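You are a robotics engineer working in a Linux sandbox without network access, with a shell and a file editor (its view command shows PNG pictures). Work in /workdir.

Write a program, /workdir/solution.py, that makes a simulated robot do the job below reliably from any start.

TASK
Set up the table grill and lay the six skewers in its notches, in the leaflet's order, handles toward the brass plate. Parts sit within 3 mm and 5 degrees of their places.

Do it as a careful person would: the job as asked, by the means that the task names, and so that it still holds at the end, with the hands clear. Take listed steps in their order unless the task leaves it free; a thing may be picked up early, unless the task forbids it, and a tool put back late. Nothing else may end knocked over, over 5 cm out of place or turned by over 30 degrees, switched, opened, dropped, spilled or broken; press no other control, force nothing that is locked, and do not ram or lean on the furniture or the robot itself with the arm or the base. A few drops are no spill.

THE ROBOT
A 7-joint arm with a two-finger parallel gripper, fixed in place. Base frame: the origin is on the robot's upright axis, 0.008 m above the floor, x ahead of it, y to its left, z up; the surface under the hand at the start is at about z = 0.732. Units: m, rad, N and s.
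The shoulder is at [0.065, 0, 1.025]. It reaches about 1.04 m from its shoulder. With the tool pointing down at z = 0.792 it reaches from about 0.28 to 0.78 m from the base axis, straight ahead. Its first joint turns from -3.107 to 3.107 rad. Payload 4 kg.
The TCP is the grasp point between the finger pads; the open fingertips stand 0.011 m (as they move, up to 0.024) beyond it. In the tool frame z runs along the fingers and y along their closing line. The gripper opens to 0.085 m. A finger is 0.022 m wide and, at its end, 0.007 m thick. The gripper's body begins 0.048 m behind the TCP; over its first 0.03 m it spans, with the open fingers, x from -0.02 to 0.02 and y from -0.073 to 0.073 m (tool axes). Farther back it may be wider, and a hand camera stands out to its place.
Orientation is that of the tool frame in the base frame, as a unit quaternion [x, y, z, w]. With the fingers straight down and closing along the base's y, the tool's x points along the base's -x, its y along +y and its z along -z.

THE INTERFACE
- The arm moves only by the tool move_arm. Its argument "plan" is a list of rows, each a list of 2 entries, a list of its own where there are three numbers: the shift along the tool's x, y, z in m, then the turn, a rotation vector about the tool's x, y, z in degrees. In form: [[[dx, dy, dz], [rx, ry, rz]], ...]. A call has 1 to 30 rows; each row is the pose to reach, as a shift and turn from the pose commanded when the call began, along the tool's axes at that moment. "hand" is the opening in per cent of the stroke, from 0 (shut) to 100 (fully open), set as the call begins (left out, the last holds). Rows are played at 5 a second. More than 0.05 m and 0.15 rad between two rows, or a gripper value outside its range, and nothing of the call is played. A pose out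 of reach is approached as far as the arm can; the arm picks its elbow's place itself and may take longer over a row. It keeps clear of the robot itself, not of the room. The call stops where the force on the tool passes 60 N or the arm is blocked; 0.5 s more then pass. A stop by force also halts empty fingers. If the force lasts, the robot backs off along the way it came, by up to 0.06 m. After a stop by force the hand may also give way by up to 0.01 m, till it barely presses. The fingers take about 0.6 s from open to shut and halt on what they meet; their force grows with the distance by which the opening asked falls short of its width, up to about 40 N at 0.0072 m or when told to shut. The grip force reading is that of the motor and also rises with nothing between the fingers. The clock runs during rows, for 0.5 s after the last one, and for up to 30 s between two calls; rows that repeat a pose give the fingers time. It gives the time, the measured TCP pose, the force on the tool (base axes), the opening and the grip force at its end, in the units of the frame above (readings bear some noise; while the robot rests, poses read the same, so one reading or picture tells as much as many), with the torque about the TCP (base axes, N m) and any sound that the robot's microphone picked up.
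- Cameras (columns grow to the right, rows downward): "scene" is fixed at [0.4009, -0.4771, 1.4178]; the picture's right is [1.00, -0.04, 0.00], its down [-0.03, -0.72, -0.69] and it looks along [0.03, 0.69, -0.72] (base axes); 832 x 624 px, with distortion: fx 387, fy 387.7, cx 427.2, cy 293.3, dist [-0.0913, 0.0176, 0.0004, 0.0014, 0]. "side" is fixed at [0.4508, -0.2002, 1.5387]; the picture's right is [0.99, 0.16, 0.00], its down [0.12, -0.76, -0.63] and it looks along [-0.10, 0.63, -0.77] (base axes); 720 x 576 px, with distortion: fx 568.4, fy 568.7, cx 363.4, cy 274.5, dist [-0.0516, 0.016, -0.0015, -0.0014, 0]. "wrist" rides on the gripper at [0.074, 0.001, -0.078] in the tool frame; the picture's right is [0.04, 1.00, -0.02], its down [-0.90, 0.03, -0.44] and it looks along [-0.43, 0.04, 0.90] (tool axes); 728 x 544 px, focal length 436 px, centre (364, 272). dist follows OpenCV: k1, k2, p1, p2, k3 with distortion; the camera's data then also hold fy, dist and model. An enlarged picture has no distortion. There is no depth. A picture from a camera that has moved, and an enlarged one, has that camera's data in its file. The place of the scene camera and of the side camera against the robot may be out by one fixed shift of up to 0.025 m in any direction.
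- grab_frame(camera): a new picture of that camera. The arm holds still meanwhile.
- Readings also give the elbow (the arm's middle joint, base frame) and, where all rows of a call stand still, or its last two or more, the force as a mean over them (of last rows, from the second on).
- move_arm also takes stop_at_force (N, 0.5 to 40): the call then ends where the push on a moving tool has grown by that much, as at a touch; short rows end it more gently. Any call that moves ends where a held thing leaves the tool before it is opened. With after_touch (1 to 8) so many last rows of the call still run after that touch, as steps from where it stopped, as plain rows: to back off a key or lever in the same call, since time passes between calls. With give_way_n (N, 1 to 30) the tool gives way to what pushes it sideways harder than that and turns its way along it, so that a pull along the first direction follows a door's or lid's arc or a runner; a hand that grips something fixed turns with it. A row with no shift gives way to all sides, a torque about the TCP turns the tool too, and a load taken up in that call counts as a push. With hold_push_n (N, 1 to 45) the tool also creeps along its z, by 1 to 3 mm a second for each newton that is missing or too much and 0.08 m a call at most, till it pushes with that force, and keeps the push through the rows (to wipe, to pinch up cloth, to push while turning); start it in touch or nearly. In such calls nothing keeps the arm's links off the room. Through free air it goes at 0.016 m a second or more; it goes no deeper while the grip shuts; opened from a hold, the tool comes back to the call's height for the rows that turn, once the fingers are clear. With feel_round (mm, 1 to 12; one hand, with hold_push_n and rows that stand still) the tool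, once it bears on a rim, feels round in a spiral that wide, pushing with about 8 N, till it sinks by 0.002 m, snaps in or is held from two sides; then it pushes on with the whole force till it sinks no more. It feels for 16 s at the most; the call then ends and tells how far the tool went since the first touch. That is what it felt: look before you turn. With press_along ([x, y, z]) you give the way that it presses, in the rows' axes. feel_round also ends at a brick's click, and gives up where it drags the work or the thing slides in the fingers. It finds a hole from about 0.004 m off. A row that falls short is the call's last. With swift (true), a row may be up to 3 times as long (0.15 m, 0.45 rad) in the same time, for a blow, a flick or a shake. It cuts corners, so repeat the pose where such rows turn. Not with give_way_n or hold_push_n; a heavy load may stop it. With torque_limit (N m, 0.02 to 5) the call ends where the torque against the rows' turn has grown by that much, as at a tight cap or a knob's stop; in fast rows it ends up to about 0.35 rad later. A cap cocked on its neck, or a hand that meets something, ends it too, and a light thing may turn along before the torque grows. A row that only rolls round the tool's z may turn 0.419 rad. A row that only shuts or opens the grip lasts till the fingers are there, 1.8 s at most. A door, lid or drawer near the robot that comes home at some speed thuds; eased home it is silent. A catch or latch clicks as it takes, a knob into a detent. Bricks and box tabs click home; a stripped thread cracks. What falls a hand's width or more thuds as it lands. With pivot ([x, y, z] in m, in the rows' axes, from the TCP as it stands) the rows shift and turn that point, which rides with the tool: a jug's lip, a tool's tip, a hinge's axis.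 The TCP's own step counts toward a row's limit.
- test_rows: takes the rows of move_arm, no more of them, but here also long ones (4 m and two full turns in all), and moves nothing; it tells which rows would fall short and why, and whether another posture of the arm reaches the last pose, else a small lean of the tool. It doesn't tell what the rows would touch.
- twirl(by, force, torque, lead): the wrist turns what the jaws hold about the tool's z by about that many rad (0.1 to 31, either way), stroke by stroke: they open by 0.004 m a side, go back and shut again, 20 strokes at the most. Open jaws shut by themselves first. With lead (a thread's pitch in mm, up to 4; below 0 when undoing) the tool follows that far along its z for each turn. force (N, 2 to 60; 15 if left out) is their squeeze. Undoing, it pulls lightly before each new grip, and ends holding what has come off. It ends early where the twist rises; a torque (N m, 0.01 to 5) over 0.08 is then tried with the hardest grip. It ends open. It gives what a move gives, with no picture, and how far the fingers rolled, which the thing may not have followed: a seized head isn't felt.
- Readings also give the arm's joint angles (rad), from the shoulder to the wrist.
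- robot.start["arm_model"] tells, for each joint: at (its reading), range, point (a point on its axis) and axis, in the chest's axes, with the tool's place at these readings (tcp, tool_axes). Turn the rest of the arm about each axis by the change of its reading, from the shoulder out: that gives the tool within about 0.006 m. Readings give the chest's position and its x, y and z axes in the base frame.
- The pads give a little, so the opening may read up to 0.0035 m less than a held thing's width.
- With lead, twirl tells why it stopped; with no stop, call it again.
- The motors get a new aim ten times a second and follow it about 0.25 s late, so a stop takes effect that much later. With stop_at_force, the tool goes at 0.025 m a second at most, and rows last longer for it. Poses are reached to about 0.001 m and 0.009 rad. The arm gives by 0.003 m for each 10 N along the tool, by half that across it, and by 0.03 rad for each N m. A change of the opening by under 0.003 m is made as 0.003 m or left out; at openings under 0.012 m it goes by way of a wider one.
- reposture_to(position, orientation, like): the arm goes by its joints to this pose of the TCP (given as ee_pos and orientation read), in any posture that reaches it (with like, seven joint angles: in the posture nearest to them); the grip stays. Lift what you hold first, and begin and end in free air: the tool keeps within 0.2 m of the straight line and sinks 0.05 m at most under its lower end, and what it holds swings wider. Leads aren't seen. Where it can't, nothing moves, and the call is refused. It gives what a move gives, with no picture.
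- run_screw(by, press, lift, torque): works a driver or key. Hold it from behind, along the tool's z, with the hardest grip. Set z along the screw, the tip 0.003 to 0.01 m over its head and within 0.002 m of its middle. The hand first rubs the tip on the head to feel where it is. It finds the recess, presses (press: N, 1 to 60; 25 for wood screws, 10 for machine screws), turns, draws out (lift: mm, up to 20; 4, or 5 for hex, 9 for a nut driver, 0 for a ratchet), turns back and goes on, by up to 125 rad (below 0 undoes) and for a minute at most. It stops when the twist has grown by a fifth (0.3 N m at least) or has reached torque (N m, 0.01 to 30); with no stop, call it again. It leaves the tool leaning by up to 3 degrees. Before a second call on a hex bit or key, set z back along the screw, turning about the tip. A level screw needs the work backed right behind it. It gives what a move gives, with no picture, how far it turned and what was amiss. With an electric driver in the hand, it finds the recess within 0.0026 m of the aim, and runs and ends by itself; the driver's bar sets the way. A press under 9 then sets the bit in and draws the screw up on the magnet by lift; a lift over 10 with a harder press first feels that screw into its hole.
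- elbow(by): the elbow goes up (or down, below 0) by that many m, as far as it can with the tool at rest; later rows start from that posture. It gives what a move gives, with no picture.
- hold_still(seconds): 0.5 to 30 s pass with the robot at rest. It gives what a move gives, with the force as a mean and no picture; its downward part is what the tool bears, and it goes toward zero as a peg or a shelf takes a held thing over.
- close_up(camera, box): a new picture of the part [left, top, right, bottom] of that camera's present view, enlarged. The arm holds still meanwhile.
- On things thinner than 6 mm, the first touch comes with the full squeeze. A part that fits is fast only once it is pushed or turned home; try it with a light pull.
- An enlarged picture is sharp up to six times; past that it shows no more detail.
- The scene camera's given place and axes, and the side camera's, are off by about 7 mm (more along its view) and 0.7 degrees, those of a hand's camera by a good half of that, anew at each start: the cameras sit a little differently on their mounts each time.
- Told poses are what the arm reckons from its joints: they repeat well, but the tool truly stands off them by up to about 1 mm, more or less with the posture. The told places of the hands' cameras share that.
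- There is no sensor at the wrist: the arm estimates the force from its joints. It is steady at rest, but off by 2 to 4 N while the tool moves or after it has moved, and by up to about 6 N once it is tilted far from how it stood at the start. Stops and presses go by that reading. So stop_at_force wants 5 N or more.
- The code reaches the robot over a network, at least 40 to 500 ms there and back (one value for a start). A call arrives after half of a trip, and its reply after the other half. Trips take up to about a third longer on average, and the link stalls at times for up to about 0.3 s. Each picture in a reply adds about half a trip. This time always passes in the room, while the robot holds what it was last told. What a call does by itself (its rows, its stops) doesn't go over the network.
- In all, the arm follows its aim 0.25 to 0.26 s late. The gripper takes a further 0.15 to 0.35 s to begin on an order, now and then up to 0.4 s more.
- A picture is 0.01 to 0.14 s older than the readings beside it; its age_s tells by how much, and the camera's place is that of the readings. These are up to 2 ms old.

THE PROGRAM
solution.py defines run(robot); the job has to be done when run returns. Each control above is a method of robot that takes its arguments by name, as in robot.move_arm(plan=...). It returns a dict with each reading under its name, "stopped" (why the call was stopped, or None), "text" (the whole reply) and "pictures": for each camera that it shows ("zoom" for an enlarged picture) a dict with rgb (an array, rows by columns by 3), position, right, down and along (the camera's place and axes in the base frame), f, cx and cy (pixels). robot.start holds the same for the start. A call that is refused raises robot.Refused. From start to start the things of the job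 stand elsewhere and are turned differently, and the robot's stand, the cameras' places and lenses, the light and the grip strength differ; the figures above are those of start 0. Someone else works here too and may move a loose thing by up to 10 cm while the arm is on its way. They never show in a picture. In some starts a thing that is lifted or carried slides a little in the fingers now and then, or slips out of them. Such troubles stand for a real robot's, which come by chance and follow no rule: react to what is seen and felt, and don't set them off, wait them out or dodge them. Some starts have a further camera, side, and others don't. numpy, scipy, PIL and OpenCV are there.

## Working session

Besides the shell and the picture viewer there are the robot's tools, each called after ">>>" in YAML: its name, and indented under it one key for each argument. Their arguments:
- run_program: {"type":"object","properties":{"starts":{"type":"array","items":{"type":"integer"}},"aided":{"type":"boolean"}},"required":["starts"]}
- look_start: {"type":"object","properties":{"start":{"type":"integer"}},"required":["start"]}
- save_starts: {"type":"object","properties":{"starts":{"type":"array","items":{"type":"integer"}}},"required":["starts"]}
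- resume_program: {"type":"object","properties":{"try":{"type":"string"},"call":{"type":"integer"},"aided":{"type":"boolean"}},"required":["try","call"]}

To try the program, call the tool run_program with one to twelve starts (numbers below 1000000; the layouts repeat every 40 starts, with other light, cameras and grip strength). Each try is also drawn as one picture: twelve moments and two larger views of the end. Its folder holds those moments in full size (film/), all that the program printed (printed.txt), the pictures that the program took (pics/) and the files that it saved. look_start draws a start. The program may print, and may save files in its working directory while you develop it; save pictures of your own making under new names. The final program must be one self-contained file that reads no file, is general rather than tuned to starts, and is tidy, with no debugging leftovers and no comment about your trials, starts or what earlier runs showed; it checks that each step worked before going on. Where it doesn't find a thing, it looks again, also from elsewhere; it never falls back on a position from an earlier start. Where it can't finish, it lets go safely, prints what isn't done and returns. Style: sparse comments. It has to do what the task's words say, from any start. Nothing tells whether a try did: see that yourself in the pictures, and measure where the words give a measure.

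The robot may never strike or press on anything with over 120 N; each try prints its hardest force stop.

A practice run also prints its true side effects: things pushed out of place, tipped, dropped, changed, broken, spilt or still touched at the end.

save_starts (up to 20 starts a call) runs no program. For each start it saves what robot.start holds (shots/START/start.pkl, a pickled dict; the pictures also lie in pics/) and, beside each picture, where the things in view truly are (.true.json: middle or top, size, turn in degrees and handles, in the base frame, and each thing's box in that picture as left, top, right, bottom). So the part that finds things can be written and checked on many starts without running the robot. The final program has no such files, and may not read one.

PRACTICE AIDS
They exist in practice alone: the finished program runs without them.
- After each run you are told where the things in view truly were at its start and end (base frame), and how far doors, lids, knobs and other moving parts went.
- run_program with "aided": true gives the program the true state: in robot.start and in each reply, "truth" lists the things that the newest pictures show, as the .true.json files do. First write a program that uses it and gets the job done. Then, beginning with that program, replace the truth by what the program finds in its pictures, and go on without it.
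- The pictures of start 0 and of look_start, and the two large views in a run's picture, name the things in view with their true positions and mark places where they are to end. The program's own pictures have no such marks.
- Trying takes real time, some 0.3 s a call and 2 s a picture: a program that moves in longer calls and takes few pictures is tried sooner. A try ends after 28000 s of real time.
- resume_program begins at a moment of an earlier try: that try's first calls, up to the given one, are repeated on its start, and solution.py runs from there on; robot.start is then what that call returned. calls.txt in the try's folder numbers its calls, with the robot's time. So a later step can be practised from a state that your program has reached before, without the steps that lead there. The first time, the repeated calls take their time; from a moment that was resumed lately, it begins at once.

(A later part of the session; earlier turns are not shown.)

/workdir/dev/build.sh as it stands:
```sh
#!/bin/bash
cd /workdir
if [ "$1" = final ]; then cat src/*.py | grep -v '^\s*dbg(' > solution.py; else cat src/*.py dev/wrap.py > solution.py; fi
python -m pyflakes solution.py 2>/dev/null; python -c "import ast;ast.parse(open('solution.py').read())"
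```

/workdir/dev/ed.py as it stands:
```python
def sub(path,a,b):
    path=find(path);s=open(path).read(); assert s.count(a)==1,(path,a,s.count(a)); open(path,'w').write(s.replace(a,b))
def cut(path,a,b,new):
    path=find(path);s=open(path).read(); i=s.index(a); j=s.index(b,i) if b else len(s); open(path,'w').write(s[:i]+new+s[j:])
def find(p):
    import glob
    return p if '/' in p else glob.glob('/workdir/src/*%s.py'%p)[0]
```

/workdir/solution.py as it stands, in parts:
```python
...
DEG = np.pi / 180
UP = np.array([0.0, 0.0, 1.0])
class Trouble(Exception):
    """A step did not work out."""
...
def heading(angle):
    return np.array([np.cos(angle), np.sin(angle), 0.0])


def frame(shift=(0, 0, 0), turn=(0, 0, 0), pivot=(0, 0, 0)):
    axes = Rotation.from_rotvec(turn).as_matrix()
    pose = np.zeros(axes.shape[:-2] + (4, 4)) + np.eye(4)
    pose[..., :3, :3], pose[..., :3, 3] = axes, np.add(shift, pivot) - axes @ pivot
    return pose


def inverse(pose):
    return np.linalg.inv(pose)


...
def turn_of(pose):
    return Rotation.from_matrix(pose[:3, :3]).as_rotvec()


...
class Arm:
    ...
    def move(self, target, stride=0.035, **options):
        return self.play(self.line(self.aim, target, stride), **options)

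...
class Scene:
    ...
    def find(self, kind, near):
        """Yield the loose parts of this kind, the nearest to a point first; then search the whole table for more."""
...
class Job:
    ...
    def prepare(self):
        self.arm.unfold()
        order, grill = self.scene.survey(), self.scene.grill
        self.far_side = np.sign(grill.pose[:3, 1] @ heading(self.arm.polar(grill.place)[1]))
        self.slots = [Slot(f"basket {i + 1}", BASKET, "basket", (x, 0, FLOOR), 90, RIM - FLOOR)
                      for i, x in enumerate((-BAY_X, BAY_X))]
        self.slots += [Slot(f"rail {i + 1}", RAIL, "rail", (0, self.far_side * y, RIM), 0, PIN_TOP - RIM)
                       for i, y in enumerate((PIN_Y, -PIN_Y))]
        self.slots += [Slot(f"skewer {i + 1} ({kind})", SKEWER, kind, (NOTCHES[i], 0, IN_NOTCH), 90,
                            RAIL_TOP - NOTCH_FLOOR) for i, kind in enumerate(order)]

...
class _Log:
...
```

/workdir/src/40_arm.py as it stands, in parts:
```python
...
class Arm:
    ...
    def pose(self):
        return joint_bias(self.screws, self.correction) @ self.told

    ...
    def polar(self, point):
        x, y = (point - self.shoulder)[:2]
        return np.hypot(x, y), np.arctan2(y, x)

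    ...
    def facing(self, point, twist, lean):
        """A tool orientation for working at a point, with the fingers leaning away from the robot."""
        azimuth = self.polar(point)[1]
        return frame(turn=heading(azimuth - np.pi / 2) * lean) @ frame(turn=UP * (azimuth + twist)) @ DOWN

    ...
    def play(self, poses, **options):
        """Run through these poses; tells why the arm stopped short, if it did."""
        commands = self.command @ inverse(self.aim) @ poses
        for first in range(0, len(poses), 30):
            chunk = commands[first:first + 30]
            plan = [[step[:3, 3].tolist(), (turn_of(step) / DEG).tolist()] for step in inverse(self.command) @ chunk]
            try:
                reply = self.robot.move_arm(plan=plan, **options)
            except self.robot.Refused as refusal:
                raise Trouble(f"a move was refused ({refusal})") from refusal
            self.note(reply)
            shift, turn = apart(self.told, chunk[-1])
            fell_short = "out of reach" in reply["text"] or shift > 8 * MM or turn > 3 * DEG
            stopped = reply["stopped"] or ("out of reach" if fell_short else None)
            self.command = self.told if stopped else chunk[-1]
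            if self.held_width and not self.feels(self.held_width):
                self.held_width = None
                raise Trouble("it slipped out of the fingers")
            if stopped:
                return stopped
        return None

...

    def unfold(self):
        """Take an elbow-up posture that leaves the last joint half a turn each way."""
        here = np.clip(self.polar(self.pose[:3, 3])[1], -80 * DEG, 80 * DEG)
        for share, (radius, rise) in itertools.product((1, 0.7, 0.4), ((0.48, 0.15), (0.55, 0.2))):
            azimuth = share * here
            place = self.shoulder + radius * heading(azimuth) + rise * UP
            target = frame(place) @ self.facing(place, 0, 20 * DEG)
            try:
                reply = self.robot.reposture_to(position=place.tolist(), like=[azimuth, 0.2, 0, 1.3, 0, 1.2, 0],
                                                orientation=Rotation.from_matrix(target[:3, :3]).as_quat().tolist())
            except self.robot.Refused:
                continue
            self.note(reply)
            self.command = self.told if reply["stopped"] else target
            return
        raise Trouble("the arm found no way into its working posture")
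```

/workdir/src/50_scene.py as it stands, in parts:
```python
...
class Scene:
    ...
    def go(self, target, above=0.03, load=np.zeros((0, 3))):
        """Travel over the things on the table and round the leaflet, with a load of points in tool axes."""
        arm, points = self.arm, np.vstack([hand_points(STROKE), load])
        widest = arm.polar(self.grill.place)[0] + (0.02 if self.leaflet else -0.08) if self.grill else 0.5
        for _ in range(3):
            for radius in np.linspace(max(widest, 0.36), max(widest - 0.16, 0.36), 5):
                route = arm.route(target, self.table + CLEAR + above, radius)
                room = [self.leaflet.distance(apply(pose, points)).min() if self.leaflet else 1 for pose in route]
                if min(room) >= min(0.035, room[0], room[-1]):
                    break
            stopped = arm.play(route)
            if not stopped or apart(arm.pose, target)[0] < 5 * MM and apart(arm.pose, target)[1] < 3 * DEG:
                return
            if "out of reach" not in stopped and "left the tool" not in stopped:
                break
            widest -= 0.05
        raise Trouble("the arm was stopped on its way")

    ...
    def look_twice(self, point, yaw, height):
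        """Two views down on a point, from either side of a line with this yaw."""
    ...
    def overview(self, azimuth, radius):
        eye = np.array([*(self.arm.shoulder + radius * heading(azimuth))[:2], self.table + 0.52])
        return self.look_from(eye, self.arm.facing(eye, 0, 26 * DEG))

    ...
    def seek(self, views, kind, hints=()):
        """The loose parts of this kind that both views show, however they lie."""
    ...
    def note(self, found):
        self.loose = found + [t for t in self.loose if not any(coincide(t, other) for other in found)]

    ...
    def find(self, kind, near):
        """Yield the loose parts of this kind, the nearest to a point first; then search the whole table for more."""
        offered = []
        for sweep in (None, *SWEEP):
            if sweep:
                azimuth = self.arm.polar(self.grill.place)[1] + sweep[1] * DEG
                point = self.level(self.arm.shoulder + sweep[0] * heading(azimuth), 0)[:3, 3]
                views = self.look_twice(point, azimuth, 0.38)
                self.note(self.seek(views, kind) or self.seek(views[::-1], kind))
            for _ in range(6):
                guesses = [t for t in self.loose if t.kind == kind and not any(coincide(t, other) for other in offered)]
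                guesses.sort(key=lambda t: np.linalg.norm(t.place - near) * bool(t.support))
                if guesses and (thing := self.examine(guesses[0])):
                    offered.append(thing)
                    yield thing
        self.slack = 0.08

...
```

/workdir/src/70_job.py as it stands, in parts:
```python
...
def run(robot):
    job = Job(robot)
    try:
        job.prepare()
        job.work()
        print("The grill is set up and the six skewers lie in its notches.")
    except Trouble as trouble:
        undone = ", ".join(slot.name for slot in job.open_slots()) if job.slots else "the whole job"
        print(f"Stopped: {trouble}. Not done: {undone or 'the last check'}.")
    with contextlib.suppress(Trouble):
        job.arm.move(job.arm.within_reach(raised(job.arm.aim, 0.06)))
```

```bash
cd /workdir && cat > /tmp/e.py <<'E'
exec(open('dev/ed.py').read())
cut('arm','    def unfold(self):',None,'''    def swing_ahead(self, angle):
        """Swing the whole arm toward the front, away from the mast at the robot's side."""
        turns = -np.sign(self.polar(self.pose[:3, 3])[1]) * np.arange(0.04, angle, 0.04)
        if len(turns):
            self.play([frame(turn=UP * turn, pivot=self.shoulder) @ self.aim for turn in turns])

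    def unfold(self):
        """Take an elbow-up posture that leaves the last joint half a turn each way."""
        for limit, (radius, rise) in itertools.product((60 * DEG, 40 * DEG, 20 * DEG), ((0.48, 0.15), (0.55, 0.2))):
            here = self.polar(self.pose[:3, 3])[1]
            self.swing_ahead(abs(here) - limit)
            azimuth = np.clip(here, -limit, limit)
            place = self.shoulder + radius * heading(azimuth) + rise * UP
            target = frame(place) @ self.facing(place, 0, 20 * DEG)
            with contextlib.suppress(self.robot.Refused):
                reply = self.robot.reposture_to(position=place.tolist(), like=[azimuth, 0.2, 0, 1.3, 0, 1.2, 0],
                                                orientation=Rotation.from_matrix(target[:3, :3]).as_quat().tolist())
                self.note(reply)
                self.command = self.told if reply["stopped"] else target
                if not reply["stopped"]:
                    return
        raise Trouble("the arm found no way into its working posture")
''')
sub('scene','''            if "out of reach" not in stopped and "left the tool" not in stopped:
''','''            if "robot's body" in stopped:
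                arm.swing_ahead(5 * DEG)
            elif "out of reach" not in stopped and "left the tool" not in stopped:
''')
sub('arm','''("out of reach" if fell_short else None)''','''("out of reach: " + reply["text"] if fell_short else None)''')
E
python /tmp/e.py; tail -c 200 src/40_arm.py | cat -A | tail -2; head -3 src/50_scene.py | cat -A | cut -c1-30; dev/build.sh && cat >> solution.py <<'E'

def run(robot):
    global _L
    _L = _Log(robot)
    job = Job(robot); arm = job.arm
    place = arm.shoulder + 0.48 * heading(80*DEG) + 0.15 * UP
    for radius, rise in ((0.48, 0.15), (0.55, 0.2)):
        place = arm.shoulder + radius * heading(80*DEG) + rise * UP
        target = frame(place) @ arm.facing(place, 0, 20 * DEG)
        try: r = robot.reposture_to(position=place.tolist(), like=[80*DEG, 0.2, 0, 1.3, 0, 1.2, 0], orientation=Rotation.from_matrix(target[:3, :3]).as_quat().tolist())
        except robot.Refused: continue
        arm.note(r); arm.command = arm.told; print('old way:', r['stopped']); break
    for az in (80, 110, 50):
        try: job.scene.overview(az*DEG, 0.5); print(az, 'reached', arm.joints)
        except Trouble as t: print(az, t, arm.joints)
E
```

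```text
                    return$
        raise Trouble("the arm found no way into its working posture")$
$
$
# ----------------------------
```

>>> run_program:
  starts: [2031]
  aided: true

```text
start 2031: the program ran to its end; ended at 17 s after 20 calls; force stops 0; side effects: none; picture: runs/044_start2031/film.png
truly, at the start (base frame, m): table grill middle [0.335, 0.591, 0.772], turned -45.0 degrees; charcoal basket middle [-0.029, 0.543, 0.755], turned 169.0 degrees; charcoal basket middle [0.471, 0.222, 0.755], turned 121.0 degrees; notched rail middle [0.143, 0.371, 0.743], turned -26.0 degrees; notched rail middle [0.21, 0.452, 0.743], turned 129.0 degrees; mince skewer middle [0.047, 0.713, 0.745], turned 141.0 degrees; chicken skewer middle [0.104, 0.689, 0.745], turned 130.0 degrees; pepper skewer middle [0.552, 0.426, 0.745], turned 138.0 degrees; mince skewer middle [0.571, 0.365, 0.745], turned 130.0 degrees; chicken skewer middle [0.002, 0.731, 0.745], turned -54.0 degrees; pepper skewer middle [0.518, 0.457, 0.745], turned -40.0 degrees
truly, at the end (base frame, m): table grill middle [0.335, 0.591, 0.772], turned -45.0 degrees; charcoal basket middle [-0.029, 0.543, 0.755], turned 169.0 degrees; charcoal basket middle [0.471, 0.222, 0.755], turned 121.0 degrees; notched rail middle [0.143, 0.371, 0.743], turned -26.0 degrees; notched rail middle [0.21, 0.452, 0.743], turned 129.0 degrees; mince skewer middle [0.047, 0.713, 0.745], turned 141.0 degrees; chicken skewer middle [0.104, 0.689, 0.745], turned 130.0 degrees; pepper skewer middle [0.552, 0.426, 0.745], turned 138.0 degrees; mince skewer middle [0.571, 0.365, 0.745], turned 130.0 degrees; chicken skewer middle [0.002, 0.731, 0.745], turned -54.0 degrees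; pepper skewer middle [0.518, 0.457, 0.745], turned -40.0 degrees
old way: the arm was blocked (arm near the robot's body); the commanded pose is now the measured one
80 the arm was stopped on its way [1.485, 0.201, -0.375, 1.557, 0.066, 1.401, 1.283]
110 the arm was stopped on its way [1.485, 0.201, -0.375, 1.557, 0.066, 1.401, 1.283]
50 the arm was stopped on its way [1.485, 0.201, -0.377, 1.557, 0.066, 1.401, 1.281]
```

```bash
cd /workdir && python - <<'E'
s=open('solution.py').read();i=s.index('    for az in (80, 110, 50):')
s=s[:i]+'''    def short(t): 
        i = t.find('out of reach'); return t[i:i+130] if i >= 0 else t[:60].replace('\\n', '|')
    out = heading(arm.polar(arm.pose[:3, 3])[1])
    for name, step in [(str(d), frame(np.multiply(d, 0.03))) for d in ((1,0,0),(0,1,0),(0,0,-1),(1,1,0),(1,0,-1))] + [('out', frame(0.04*out))] + [('swing%.2f' % a, frame(turn=-UP*a, pivot=arm.shoulder)) for a in (0.04, 0.09, 0.12)]:
        s = inverse(arm.command) @ step @ arm.command
        print(name, robot.test_rows(plan=[[s[:3,3].tolist(), (turn_of(s)/DEG).tolist()]])['text'][:100].replace('\\n', '|').replace("the arm would meet the robot's", ''))
    print('swing', short(arm.play([frame(turn=-UP*a, pivot=arm.shoulder) @ arm.aim for a in (0.04, 0.08)]) or 'ok'), arm.joints)
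    try: r = robot.elbow(by=0.02); arm.note(r); print('elbow', r['stopped'], arm.joints)
    except robot.Refused as e: print('elbow refused', e)
    print('out', short(arm.move(frame(0.04*out) @ arm.aim, 0.045) or 'ok'), arm.joints)
    print('swing', short(arm.play([frame(turn=-UP*a, pivot=arm.shoulder) @ arm.aim for a in (0.04, 0.08)]) or 'ok'), arm.joints)
'''
open('solution.py','w').write(s)
E
```

```text
(no output)
```

>>> run_program:
  starts: [2031]
  aided: true

```text
start 2031: the program ran to its end; ended at 7 s after 15 calls; force stops 0; side effects: none; picture: runs/045_start2031/film.png
truly, at the start (base frame, m): table grill middle [0.335, 0.591, 0.772], turned -45.0 degrees; charcoal basket middle [-0.029, 0.543, 0.755], turned 169.0 degrees; charcoal basket middle [0.471, 0.222, 0.755], turned 121.0 degrees; notched rail middle [0.143, 0.371, 0.743], turned -26.0 degrees; notched rail middle [0.21, 0.452, 0.743], turned 129.0 degrees; mince skewer middle [0.047, 0.713, 0.745], turned 141.0 degrees; chicken skewer middle [0.104, 0.689, 0.745], turned 130.0 degrees; pepper skewer middle [0.552, 0.426, 0.745], turned 138.0 degrees; mince skewer middle [0.571, 0.365, 0.745], turned 130.0 degrees; chicken skewer middle [0.002, 0.731, 0.745], turned -54.0 degrees; pepper skewer middle [0.518, 0.457, 0.745], turned -40.0 degrees
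truly, at the end (base frame, m): table grill middle [0.335, 0.591, 0.772], turned -45.0 degrees; charcoal basket middle [-0.029, 0.543, 0.755], turned 169.0 degrees; charcoal basket middle [0.471, 0.222, 0.755], turned 121.0 degrees; notched rail middle [0.143, 0.371, 0.743], turned -26.0 degrees; notched rail middle [0.21, 0.452, 0.743], turned 129.0 degrees; mince skewer middle [0.047, 0.713, 0.745], turned 141.0 degrees; chicken skewer middle [0.104, 0.689, 0.745], turned 130.0 degrees; pepper skewer middle [0.552, 0.426, 0.745], turned 138.0 degrees; mince skewer middle [0.571, 0.365, 0.745], turned 130.0 degrees; chicken skewer middle [0.002, 0.731, 0.745], turned -54.0 degrees; pepper skewer middle [0.518, 0.457, 0.745], turned -40.0 degrees
old way: the arm was blocked (arm near the robot's body); the commanded pose is now the measured one
(1, 0, 0) every row is in reach
(0, 1, 0) every row is in reach
(0, 0, -1) every row is in reach
(1, 1, 0) would fall short: row 1 (row 1:  body; short by 0.041 m and 0.0 rad; a
(1, 0, -1) every row is in reach
out every row is in reach
swing0.04 every row is in reach
swing0.09 every row is in reach
swing0.12 every row is in reach
swing ok [1.525, 0.19, -0.229, 1.559, 0.035, 1.4, 1.323]
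elbow None [1.525, 0.192, -0.23, 1.559, 0.037, 1.4, 1.321]
out stopped in row 1: the arm was blocked (arm near the robot's  [1.525, 0.19, -0.23, 1.559, 0.037, 1.4, 1.321]
swing stopped in row 1: the arm was blocked (arm near the robot's  [1.525, 0.19, -0.23, 1.559, 0.037, 1.4, 1.321]
```

```bash
cd /workdir; cat > /tmp/e.py <<'E'
exec(open('dev/ed.py').read())
cut('arm','    def swing_ahead(','            place = self.shoulder + radius','''    def unfold(self):
        """Take an elbow-up posture, clear of the robot's mast, that leaves the last joint half a turn each way."""
        for limit, (radius, rise) in itertools.product((50, 30, 10), ((0.48, 0.15), (0.55, 0.2))):
            azimuth = np.clip(self.polar(self.pose[:3, 3])[1], -limit * DEG, limit * DEG)
''')
sub('scene','arm.swing_ahead(5 * DEG)','arm.unfold()')
E
python /tmp/e.py; dev/build.sh && cat >> solution.py <<'E'

def run(robot):
    global _L
    _L = _Log(robot)
    job = Job(robot); arm = job.arm
    for radius, rise in ((0.48, 0.15), (0.55, 0.2)):
        place = arm.shoulder + radius * heading(80*DEG) + rise * UP
        target = frame(place) @ arm.facing(place, 0, 20 * DEG)
        try: r = robot.reposture_to(position=place.tolist(), like=[80*DEG, 0.2, 0, 1.3, 0, 1.2, 0], orientation=Rotation.from_matrix(target[:3, :3]).as_quat().tolist())
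        except robot.Refused: continue
        arm.note(r); arm.command = arm.told; print('old way:', r['stopped']); break
    u = arm.unfold
    def unfold(): u(); print('unfolded', arm.joints)
    arm.unfold = unfold
    for az, r in ((80, 0.5), (110, 0.5), (50, 0.5), (100, 0.4), (50, 0.5), (120, 0.35), (50, 0.5)):
        try: job.scene.overview(az*DEG, r); print(az, 'reached', arm.joints[:4])
        except Trouble as t: print(az, t, arm.joints[:4])
E
```

```text
(no output)
```

>>> run_program:
  starts: [2031]
  aided: true

```text
start 2031: the program ran to its end; ended at 62 s after 31 calls; force stops 0; side effects: none; picture: runs/046_start2031/film.png
truly, at the start (base frame, m): table grill middle [0.335, 0.591, 0.772], turned -45.0 degrees; charcoal basket middle [-0.029, 0.543, 0.755], turned 169.0 degrees; charcoal basket middle [0.471, 0.222, 0.755], turned 121.0 degrees; notched rail middle [0.143, 0.371, 0.743], turned -26.0 degrees; notched rail middle [0.21, 0.452, 0.743], turned 129.0 degrees; mince skewer middle [0.047, 0.713, 0.745], turned 141.0 degrees; chicken skewer middle [0.104, 0.689, 0.745], turned 130.0 degrees; pepper skewer middle [0.552, 0.426, 0.745], turned 138.0 degrees; mince skewer middle [0.571, 0.365, 0.745], turned 130.0 degrees; chicken skewer middle [0.002, 0.731, 0.745], turned -54.0 degrees; pepper skewer middle [0.518, 0.457, 0.745], turned -40.0 degrees
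truly, at the end (base frame, m): table grill middle [0.335, 0.591, 0.772], turned -45.0 degrees; charcoal basket middle [-0.029, 0.543, 0.755], turned 169.0 degrees; charcoal basket middle [0.471, 0.222, 0.755], turned 121.0 degrees; notched rail middle [0.143, 0.371, 0.743], turned -26.0 degrees; notched rail middle [0.21, 0.452, 0.743], turned 129.0 degrees; mince skewer middle [0.047, 0.713, 0.745], turned 141.0 degrees; chicken skewer middle [0.104, 0.689, 0.745], turned 130.0 degrees; pepper skewer middle [0.552, 0.426, 0.745], turned 138.0 degrees; mince skewer middle [0.571, 0.365, 0.745], turned 130.0 degrees; chicken skewer middle [0.002, 0.731, 0.745], turned -54.0 degrees; pepper skewer middle [0.518, 0.457, 0.745], turned -40.0 degrees
old way: the arm was blocked (arm near the robot's body); the commanded pose is now the measured one
unfolded [0.564, 0.145, 0.059, 1.347, -0.017, 1.302, 0.016]
80 reached [1.005, 0.038, -0.389, 1.607]
110 reached [0.719, 0.222, -1.431, 1.588]
50 reached [-0.267, 0.148, -1.276, 1.59]
100 reached [0.559, -0.335, -0.754, 1.808]
50 reached [0.171, 0.056, -0.721, 1.602]
unfolded [0.85, 0.148, -0.023, 1.344, 0.003, 1.302, 0.0]
unfolded [0.862, 0.147, -0.003, 1.346, -0.005, 1.304, 0.01]
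unfolded [0.977, 0.349, 0.195, 0.915, -0.093, 1.534, 0.054]
120 the arm was stopped on its way [0.977, 0.349, 0.195, 0.915]
50 reached [1.014, 0.021, 0.161, 1.62]
```

```bash
cd /workdir && cat > /tmp/e.py <<'E'
exec(open('dev/ed.py').read())
sub('scene','''                views = self.look_twice(point, azimuth, 0.38)
                self.note(self.seek(views, kind) or self.seek(views[::-1], kind))
''','''                with contextlib.suppress(Trouble):
                    views = self.look_twice(point, azimuth, 0.38)
                    self.note(self.seek(views, kind) or self.seek(views[::-1], kind))
''')
E
python /tmp/e.py; dev/build.sh; rm -rf old/src_047; cp -r src old/src_047
```

```text
(no output)
```

>>> run_program:
  starts: [2031,2038]
  aided: true

```text
start 2031: the program ran to its end; ended at 632 s after 413 calls; force stops 0; side effects: none; picture: runs/047_start2031/film.png
truly, at the start (base frame, m): table grill middle [0.335, 0.591, 0.772], turned -45.0 degrees; charcoal basket middle [-0.029, 0.543, 0.755], turned 169.0 degrees; charcoal basket middle [0.471, 0.222, 0.755], turned 121.0 degrees; notched rail middle [0.143, 0.371, 0.743], turned -26.0 degrees; notched rail middle [0.21, 0.452, 0.743], turned 129.0 degrees; mince skewer middle [0.047, 0.713, 0.745], turned 141.0 degrees; chicken skewer middle [0.104, 0.689, 0.745], turned 130.0 degrees; pepper skewer middle [0.552, 0.426, 0.745], turned 138.0 degrees; mince skewer middle [0.571, 0.365, 0.745], turned 130.0 degrees; chicken skewer middle [0.002, 0.731, 0.745], turned -54.0 degrees; pepper skewer middle [0.518, 0.457, 0.745], turned -40.0 degrees
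truly, at the end (base frame, m): table grill middle [0.335, 0.591, 0.772], turned -45.0 degrees; charcoal basket middle [0.29, 0.637, 0.78], turned 135.0 degrees; charcoal basket middle [0.38, 0.547, 0.78], turned 135.0 degrees; notched rail middle [0.297, 0.553, 0.815], turned -44.0 degrees; notched rail middle [0.373, 0.631, 0.815], turned 136.0 degrees; mince skewer middle [0.249, 0.64, 0.819], turned -44.0 degrees; chicken skewer middle [0.277, 0.614, 0.819], turned -45.0 degrees; pepper skewer middle [0.386, 0.507, 0.819], turned -44.0 degrees; mince skewer middle [0.331, 0.56, 0.819], turned -44.0 degrees; chicken skewer middle [0.359, 0.534, 0.819], turned -44.0 degrees; pepper skewer middle [0.304, 0.586, 0.819], turned -44.0 degrees; grill leaflet middle [0.352, 0.828, 0.863], turned -26.0 degrees; oblong plate middle [0.053, 0.712, 0.734], turned -35.0 degrees
The grill is set up and the six skewers lie in its notches.
real 483 s, cpu 47 s, 413 calls

start 2038: the program ran to its end; ended at 726 s after 444 calls; force stops 0; side effects: none; picture: runs/047_start2038/film.png
truly, at the start (base frame, m): table grill middle [0.566, 0.378, 0.773], turned 136.0 degrees; charcoal basket middle [0.28, 0.459, 0.756], turned 131.0 degrees; charcoal basket middle [0.565, 0.035, 0.756], turned -42.0 degrees; notched rail middle [0.393, 0.228, 0.744], turned -55.0 degrees; notched rail middle [0.48, 0.289, 0.744], turned -60.0 degrees; mince skewer middle [0.453, 0.54, 0.746], turned -54.0 degrees; chicken skewer middle [0.78, 0.068, 0.746], turned 107.0 degrees; pepper skewer middle [0.742, 0.172, 0.746], turned -67.0 degrees; mince skewer middle [0.445, 0.579, 0.746], turned -57.0 degrees; chicken skewer middle [0.43, 0.626, 0.746], turned -63.0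 degrees; pepper skewer middle [0.742, 0.102, 0.746], turned 110.0 degrees; oblong plate middle [0.761, 0.12, 0.735], turned -59.0 degrees; triangle pastry middle [0.812, -0.115, 0.746], turned -63.0 degrees
truly, at the end (base frame, m): table grill middle [0.566, 0.378, 0.773], turned 136.0 degrees; charcoal basket middle [0.61, 0.336, 0.78], turned 136.0 degrees; charcoal basket middle [0.522, 0.42, 0.78], turned -44.0 degrees; notched rail middle [0.53, 0.34, 0.814], turned -44.0 degrees; notched rail middle [0.603, 0.416, 0.814], turned 136.0 degrees; mince skewer middle [0.65, 0.331, 0.818], turned 136.0 degrees; chicken skewer middle [0.624, 0.357, 0.818], turned 136.0 degrees; pepper skewer middle [0.597, 0.383, 0.818], turned 136.0 degrees; mince skewer middle [0.57, 0.408, 0.818], turned 136.0 degrees; chicken skewer middle [0.543, 0.434, 0.818], turned 136.0 degrees; pepper skewer middle [0.516, 0.46, 0.818], turned 136.0 degrees; grill leaflet middle [0.816, 0.478, 0.865], turned -61.0 degrees; oblong plate middle [0.761, 0.12, 0.735], turned -59.0 degrees; oblong plate middle [0.445, 0.578, 0.735], turned -55.0 degrees
truly, parts that move: white pastry box inner wall turns from 90 (shut) to 0 (open) degrees: 0 at the start, 0 to 0 on the way, 0 at the end
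basket 1: it is no longer where it was seen.
The grill is set up and the six skewers lie in its notches.
real 562 s, cpu 61 s, 444 calls
```

```bash
cd /workdir && python dev/sum.py 047
```

```text
047_start2031 OK   1.9 0.6 1.4 0.8 -1.2 -0.0 -1.0 -0.5 +0.7 +0.5 | 413 calls 632s
     [1] STOP the arm was blocked (arm near the robot
047_start2038 OK   0.3 0.3 0.6 0.6 -0.5 -1.3 -1.4 -0.8 -0.9 -1.0 | 444 calls 726s
     [47] it is no longer where it was seen [112] SLID 0.58 0.82
```

```bash
cd /workdir; python - <<'E'
import pickle,numpy as np
for e in pickle.load(open('runs/047_start2031/log.pkl','rb'))[:4]:
    print(e['name'],np.round(e['kw'].get('position',[0]),2),e['reply']['joint angles'],(e['reply']['stopped'] or '')[:20])
print([(i,round(np.degrees(np.arctan2(s['ee_pos'][1],s['ee_pos'][0]-.06)))) for i in range(40) for s in [pickle.load(open('shots/%d/start.pkl'%i,'rb'))] if s['ee_pos'][1]>0.3])
E
grep -c REFUSED runs/047_start2031/dbg.txt; grep REFUSED runs/047_start2031/dbg.txt | cut -c1-160 | head -2
```

```text
start [0] [1.494, 0.201, -0.374, 1.557, 0.075, 1.396, 1.269] 
reposture_to [0.37 0.37 1.17] [1.464, 0.216, -0.349, 1.543, 0.084, 1.382, 1.234] the arm was blocked 
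reposture_to [0.41 0.42 1.22] [0.988, 0.353, 0.213, 0.913, -0.098, 1.538, 0.054] 
move_arm [0] [1.028, 0.019, 0.178, 1.627, -0.016, 1.04, 0.026] 
[(0, 86), (2, 55), (4, 65), (5, 81), (12, 84), (13, 66), (14, 106), (16, 64), (19, 56), (20, 90), (25, 79), (28, 51), (31, 97), (34, 41), (36, 40), (38, 72), (39, 81)]
0
```

```bash
cd /workdir && cat dev/build.sh && dev/build.sh final && wc solution.py && awk 'length>120' solution.py | head; grep -n "dbg\|chk(" solution.py | head; python -c "import ast;ast.parse(open('solution.py').read())"; cp solution.py old/final_048.py
```

```text
#!/bin/bash
cd /workdir
if [ "$1" = final ]; then cat src/*.py | grep -v '^\s*dbg(' > solution.py; else cat src/*.py dev/wrap.py > solution.py; fi
python -m pyflakes solution.py 2>/dev/null; python -c "import ast;ast.parse(open('solution.py').read())"
 1539  9845 80052 solution.py
```

```bash
cd /workdir && diff old/final_039.py solution.py; cat dev/ends.py; cat dev/ends/040.txt | head -3
```

```text
721c721
<             stopped = reply["stopped"] or ("out of reach" if fell_short else None)
---
>             stopped = reply["stopped"] or ("out of reach: " + reply["text"] if fell_short else None)
803,806c803,805
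<         """Take an elbow-up posture that leaves the last joint half a turn each way."""
<         here = np.clip(self.polar(self.pose[:3, 3])[1], -80 * DEG, 80 * DEG)
<         for share, (radius, rise) in itertools.product((1, 0.7, 0.4), ((0.48, 0.15), (0.55, 0.2))):
<             azimuth = share * here
---
>         """Take an elbow-up posture, clear of the robot's mast, that leaves the last joint half a turn each way."""
>         for limit, (radius, rise) in itertools.product((50, 30, 10), ((0.48, 0.15), (0.55, 0.2))):
>             azimuth = np.clip(self.polar(self.pose[:3, 3])[1], -limit * DEG, limit * DEG)
809c808
<             try:
---
>             with contextlib.suppress(self.robot.Refused):
812,816c811,814
<             except self.robot.Refused:
<                 continue
<             self.note(reply)
<             self.command = self.told if reply["stopped"] else target
<             return
---
>                 self.note(reply)
>                 self.command = self.told if reply["stopped"] else target
>                 if not reply["stopped"]:
>                     return
820d817
< 
895c892,894
<             if "out of reach" not in stopped and "left the tool" not in stopped:
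---
>             if "robot's body" in stopped:
>                 arm.unfold()
>             elif "out of reach" not in stopped and "left the tool" not in stopped:
1098,1099c1097,1099
<                 views = self.look_twice(point, azimuth, 0.38)
<                 self.note(self.seek(views, kind) or self.seek(views[::-1], kind))
---
>                 with contextlib.suppress(Trouble):
>                     views = self.look_twice(point, azimuth, 0.38)
>                     self.note(self.seek(views, kind) or self.seek(views[::-1], kind))
import sys,json,glob,numpy as np
D=np.pi/180
def rot(a): return np.array([[np.cos(a),-np.sin(a),0],[np.sin(a),np.cos(a),0],[0,0,1]])
for f in sys.argv[1:]:
  for line in open('dev/ends/%s.txt'%f):
    s,rest=line.split(' ',1);T=[(p.split()[0],np.array(p.split()[1:],float)) for p in rest.split(';')]
    k=[t['size'][0]/.3 for j in glob.glob('shots/%s/pics/*.true.json'%s)+glob.glob('shots/%d/pics/*.true.json'%(int(s)%40)) for t in json.load(open(j))['things'] if t['name']=='table grill'][0]
    g=T[0][1];P=[(n,rot(-g[3]*D)@(v[:3]-g[:3]+[0,0,.0431*k])*1e3,v[3]-g[3]) for n,v in T[1:]]
    want=[('b',(-65.7,0,51),180),('b',(65.7,0,51),180),('r',(0,56.9,87.7),180),('r',(0,-56.9,87.7),180)]+[(n,(x,-25.5,92.3),360) for n,x in zip('mcpmcp',range(-100,101,40))]
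    m=[]
    for n,w,turn in want:
        w=np.array(w)*k;p=min((p for p in P if p[0]==n),key=lambda p:np.linalg.norm(p[1]-w));m.append((w,p[1],(p[2]+turn/2)%turn-turn/2))
    a=np.clip(sum(w[0]*p[1]-w[1]*p[0] for w,p,_ in m[:4])/sum(w[:2]@w[:2] for w,_,_ in m[:4]),-.5*D,.5*D)
    e=[np.linalg.norm(rot(-a)@p-w) for w,p,_ in m];raw=max(np.linalg.norm(p-w) for w,p,_ in m);y=max(abs(x[2]) for x in m)
    print(s,'k%.3f'%k,'OK  ' if max(e)<3 and y<5 else 'FAIL',' '.join('%.1f'%x for x in e),'| raw max %.1f mm, yaw %.0f'%(raw,y))
2033 g .388 .521 .783 -53; b .349 .571 .79 127; b .426 .47 .79 127; r .431 .555 .826 -53; r .343 .488 .826 127; m .309 .584 .83 -53; c .332 .552 .83 -52; p .426 .429 .83 -53; m .379 .49 .83 -53; c .403 .46 .83 -53; p .356 .521 .83 -53
2035 g .326 .618 .778 -36; b .275 .655 .785 -36; b .376 .582 .785 144; r .294 .575 .82 144; r .358 .661 .82 144; m .235 .654 .824 -36; c .266 .632 .824 -36; p .388 .542 .824 -36; m .326 .587 .824 -36; c .357 .565 .824 -36; p .296 .61 .824 -37
2038 g .566 .378 .773 136; b .61 .336 .78 136; b .522 .42 .78 -43; r .531 .34 .814 -44; r .604 .416 .814 -44; m .651 .331 .818 136; c .623 .357 .818 136; p .597 .382 .818 136; m .57 .408 .818 136; c .542 .433 .818 136; p .517 .459 .818 136
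```

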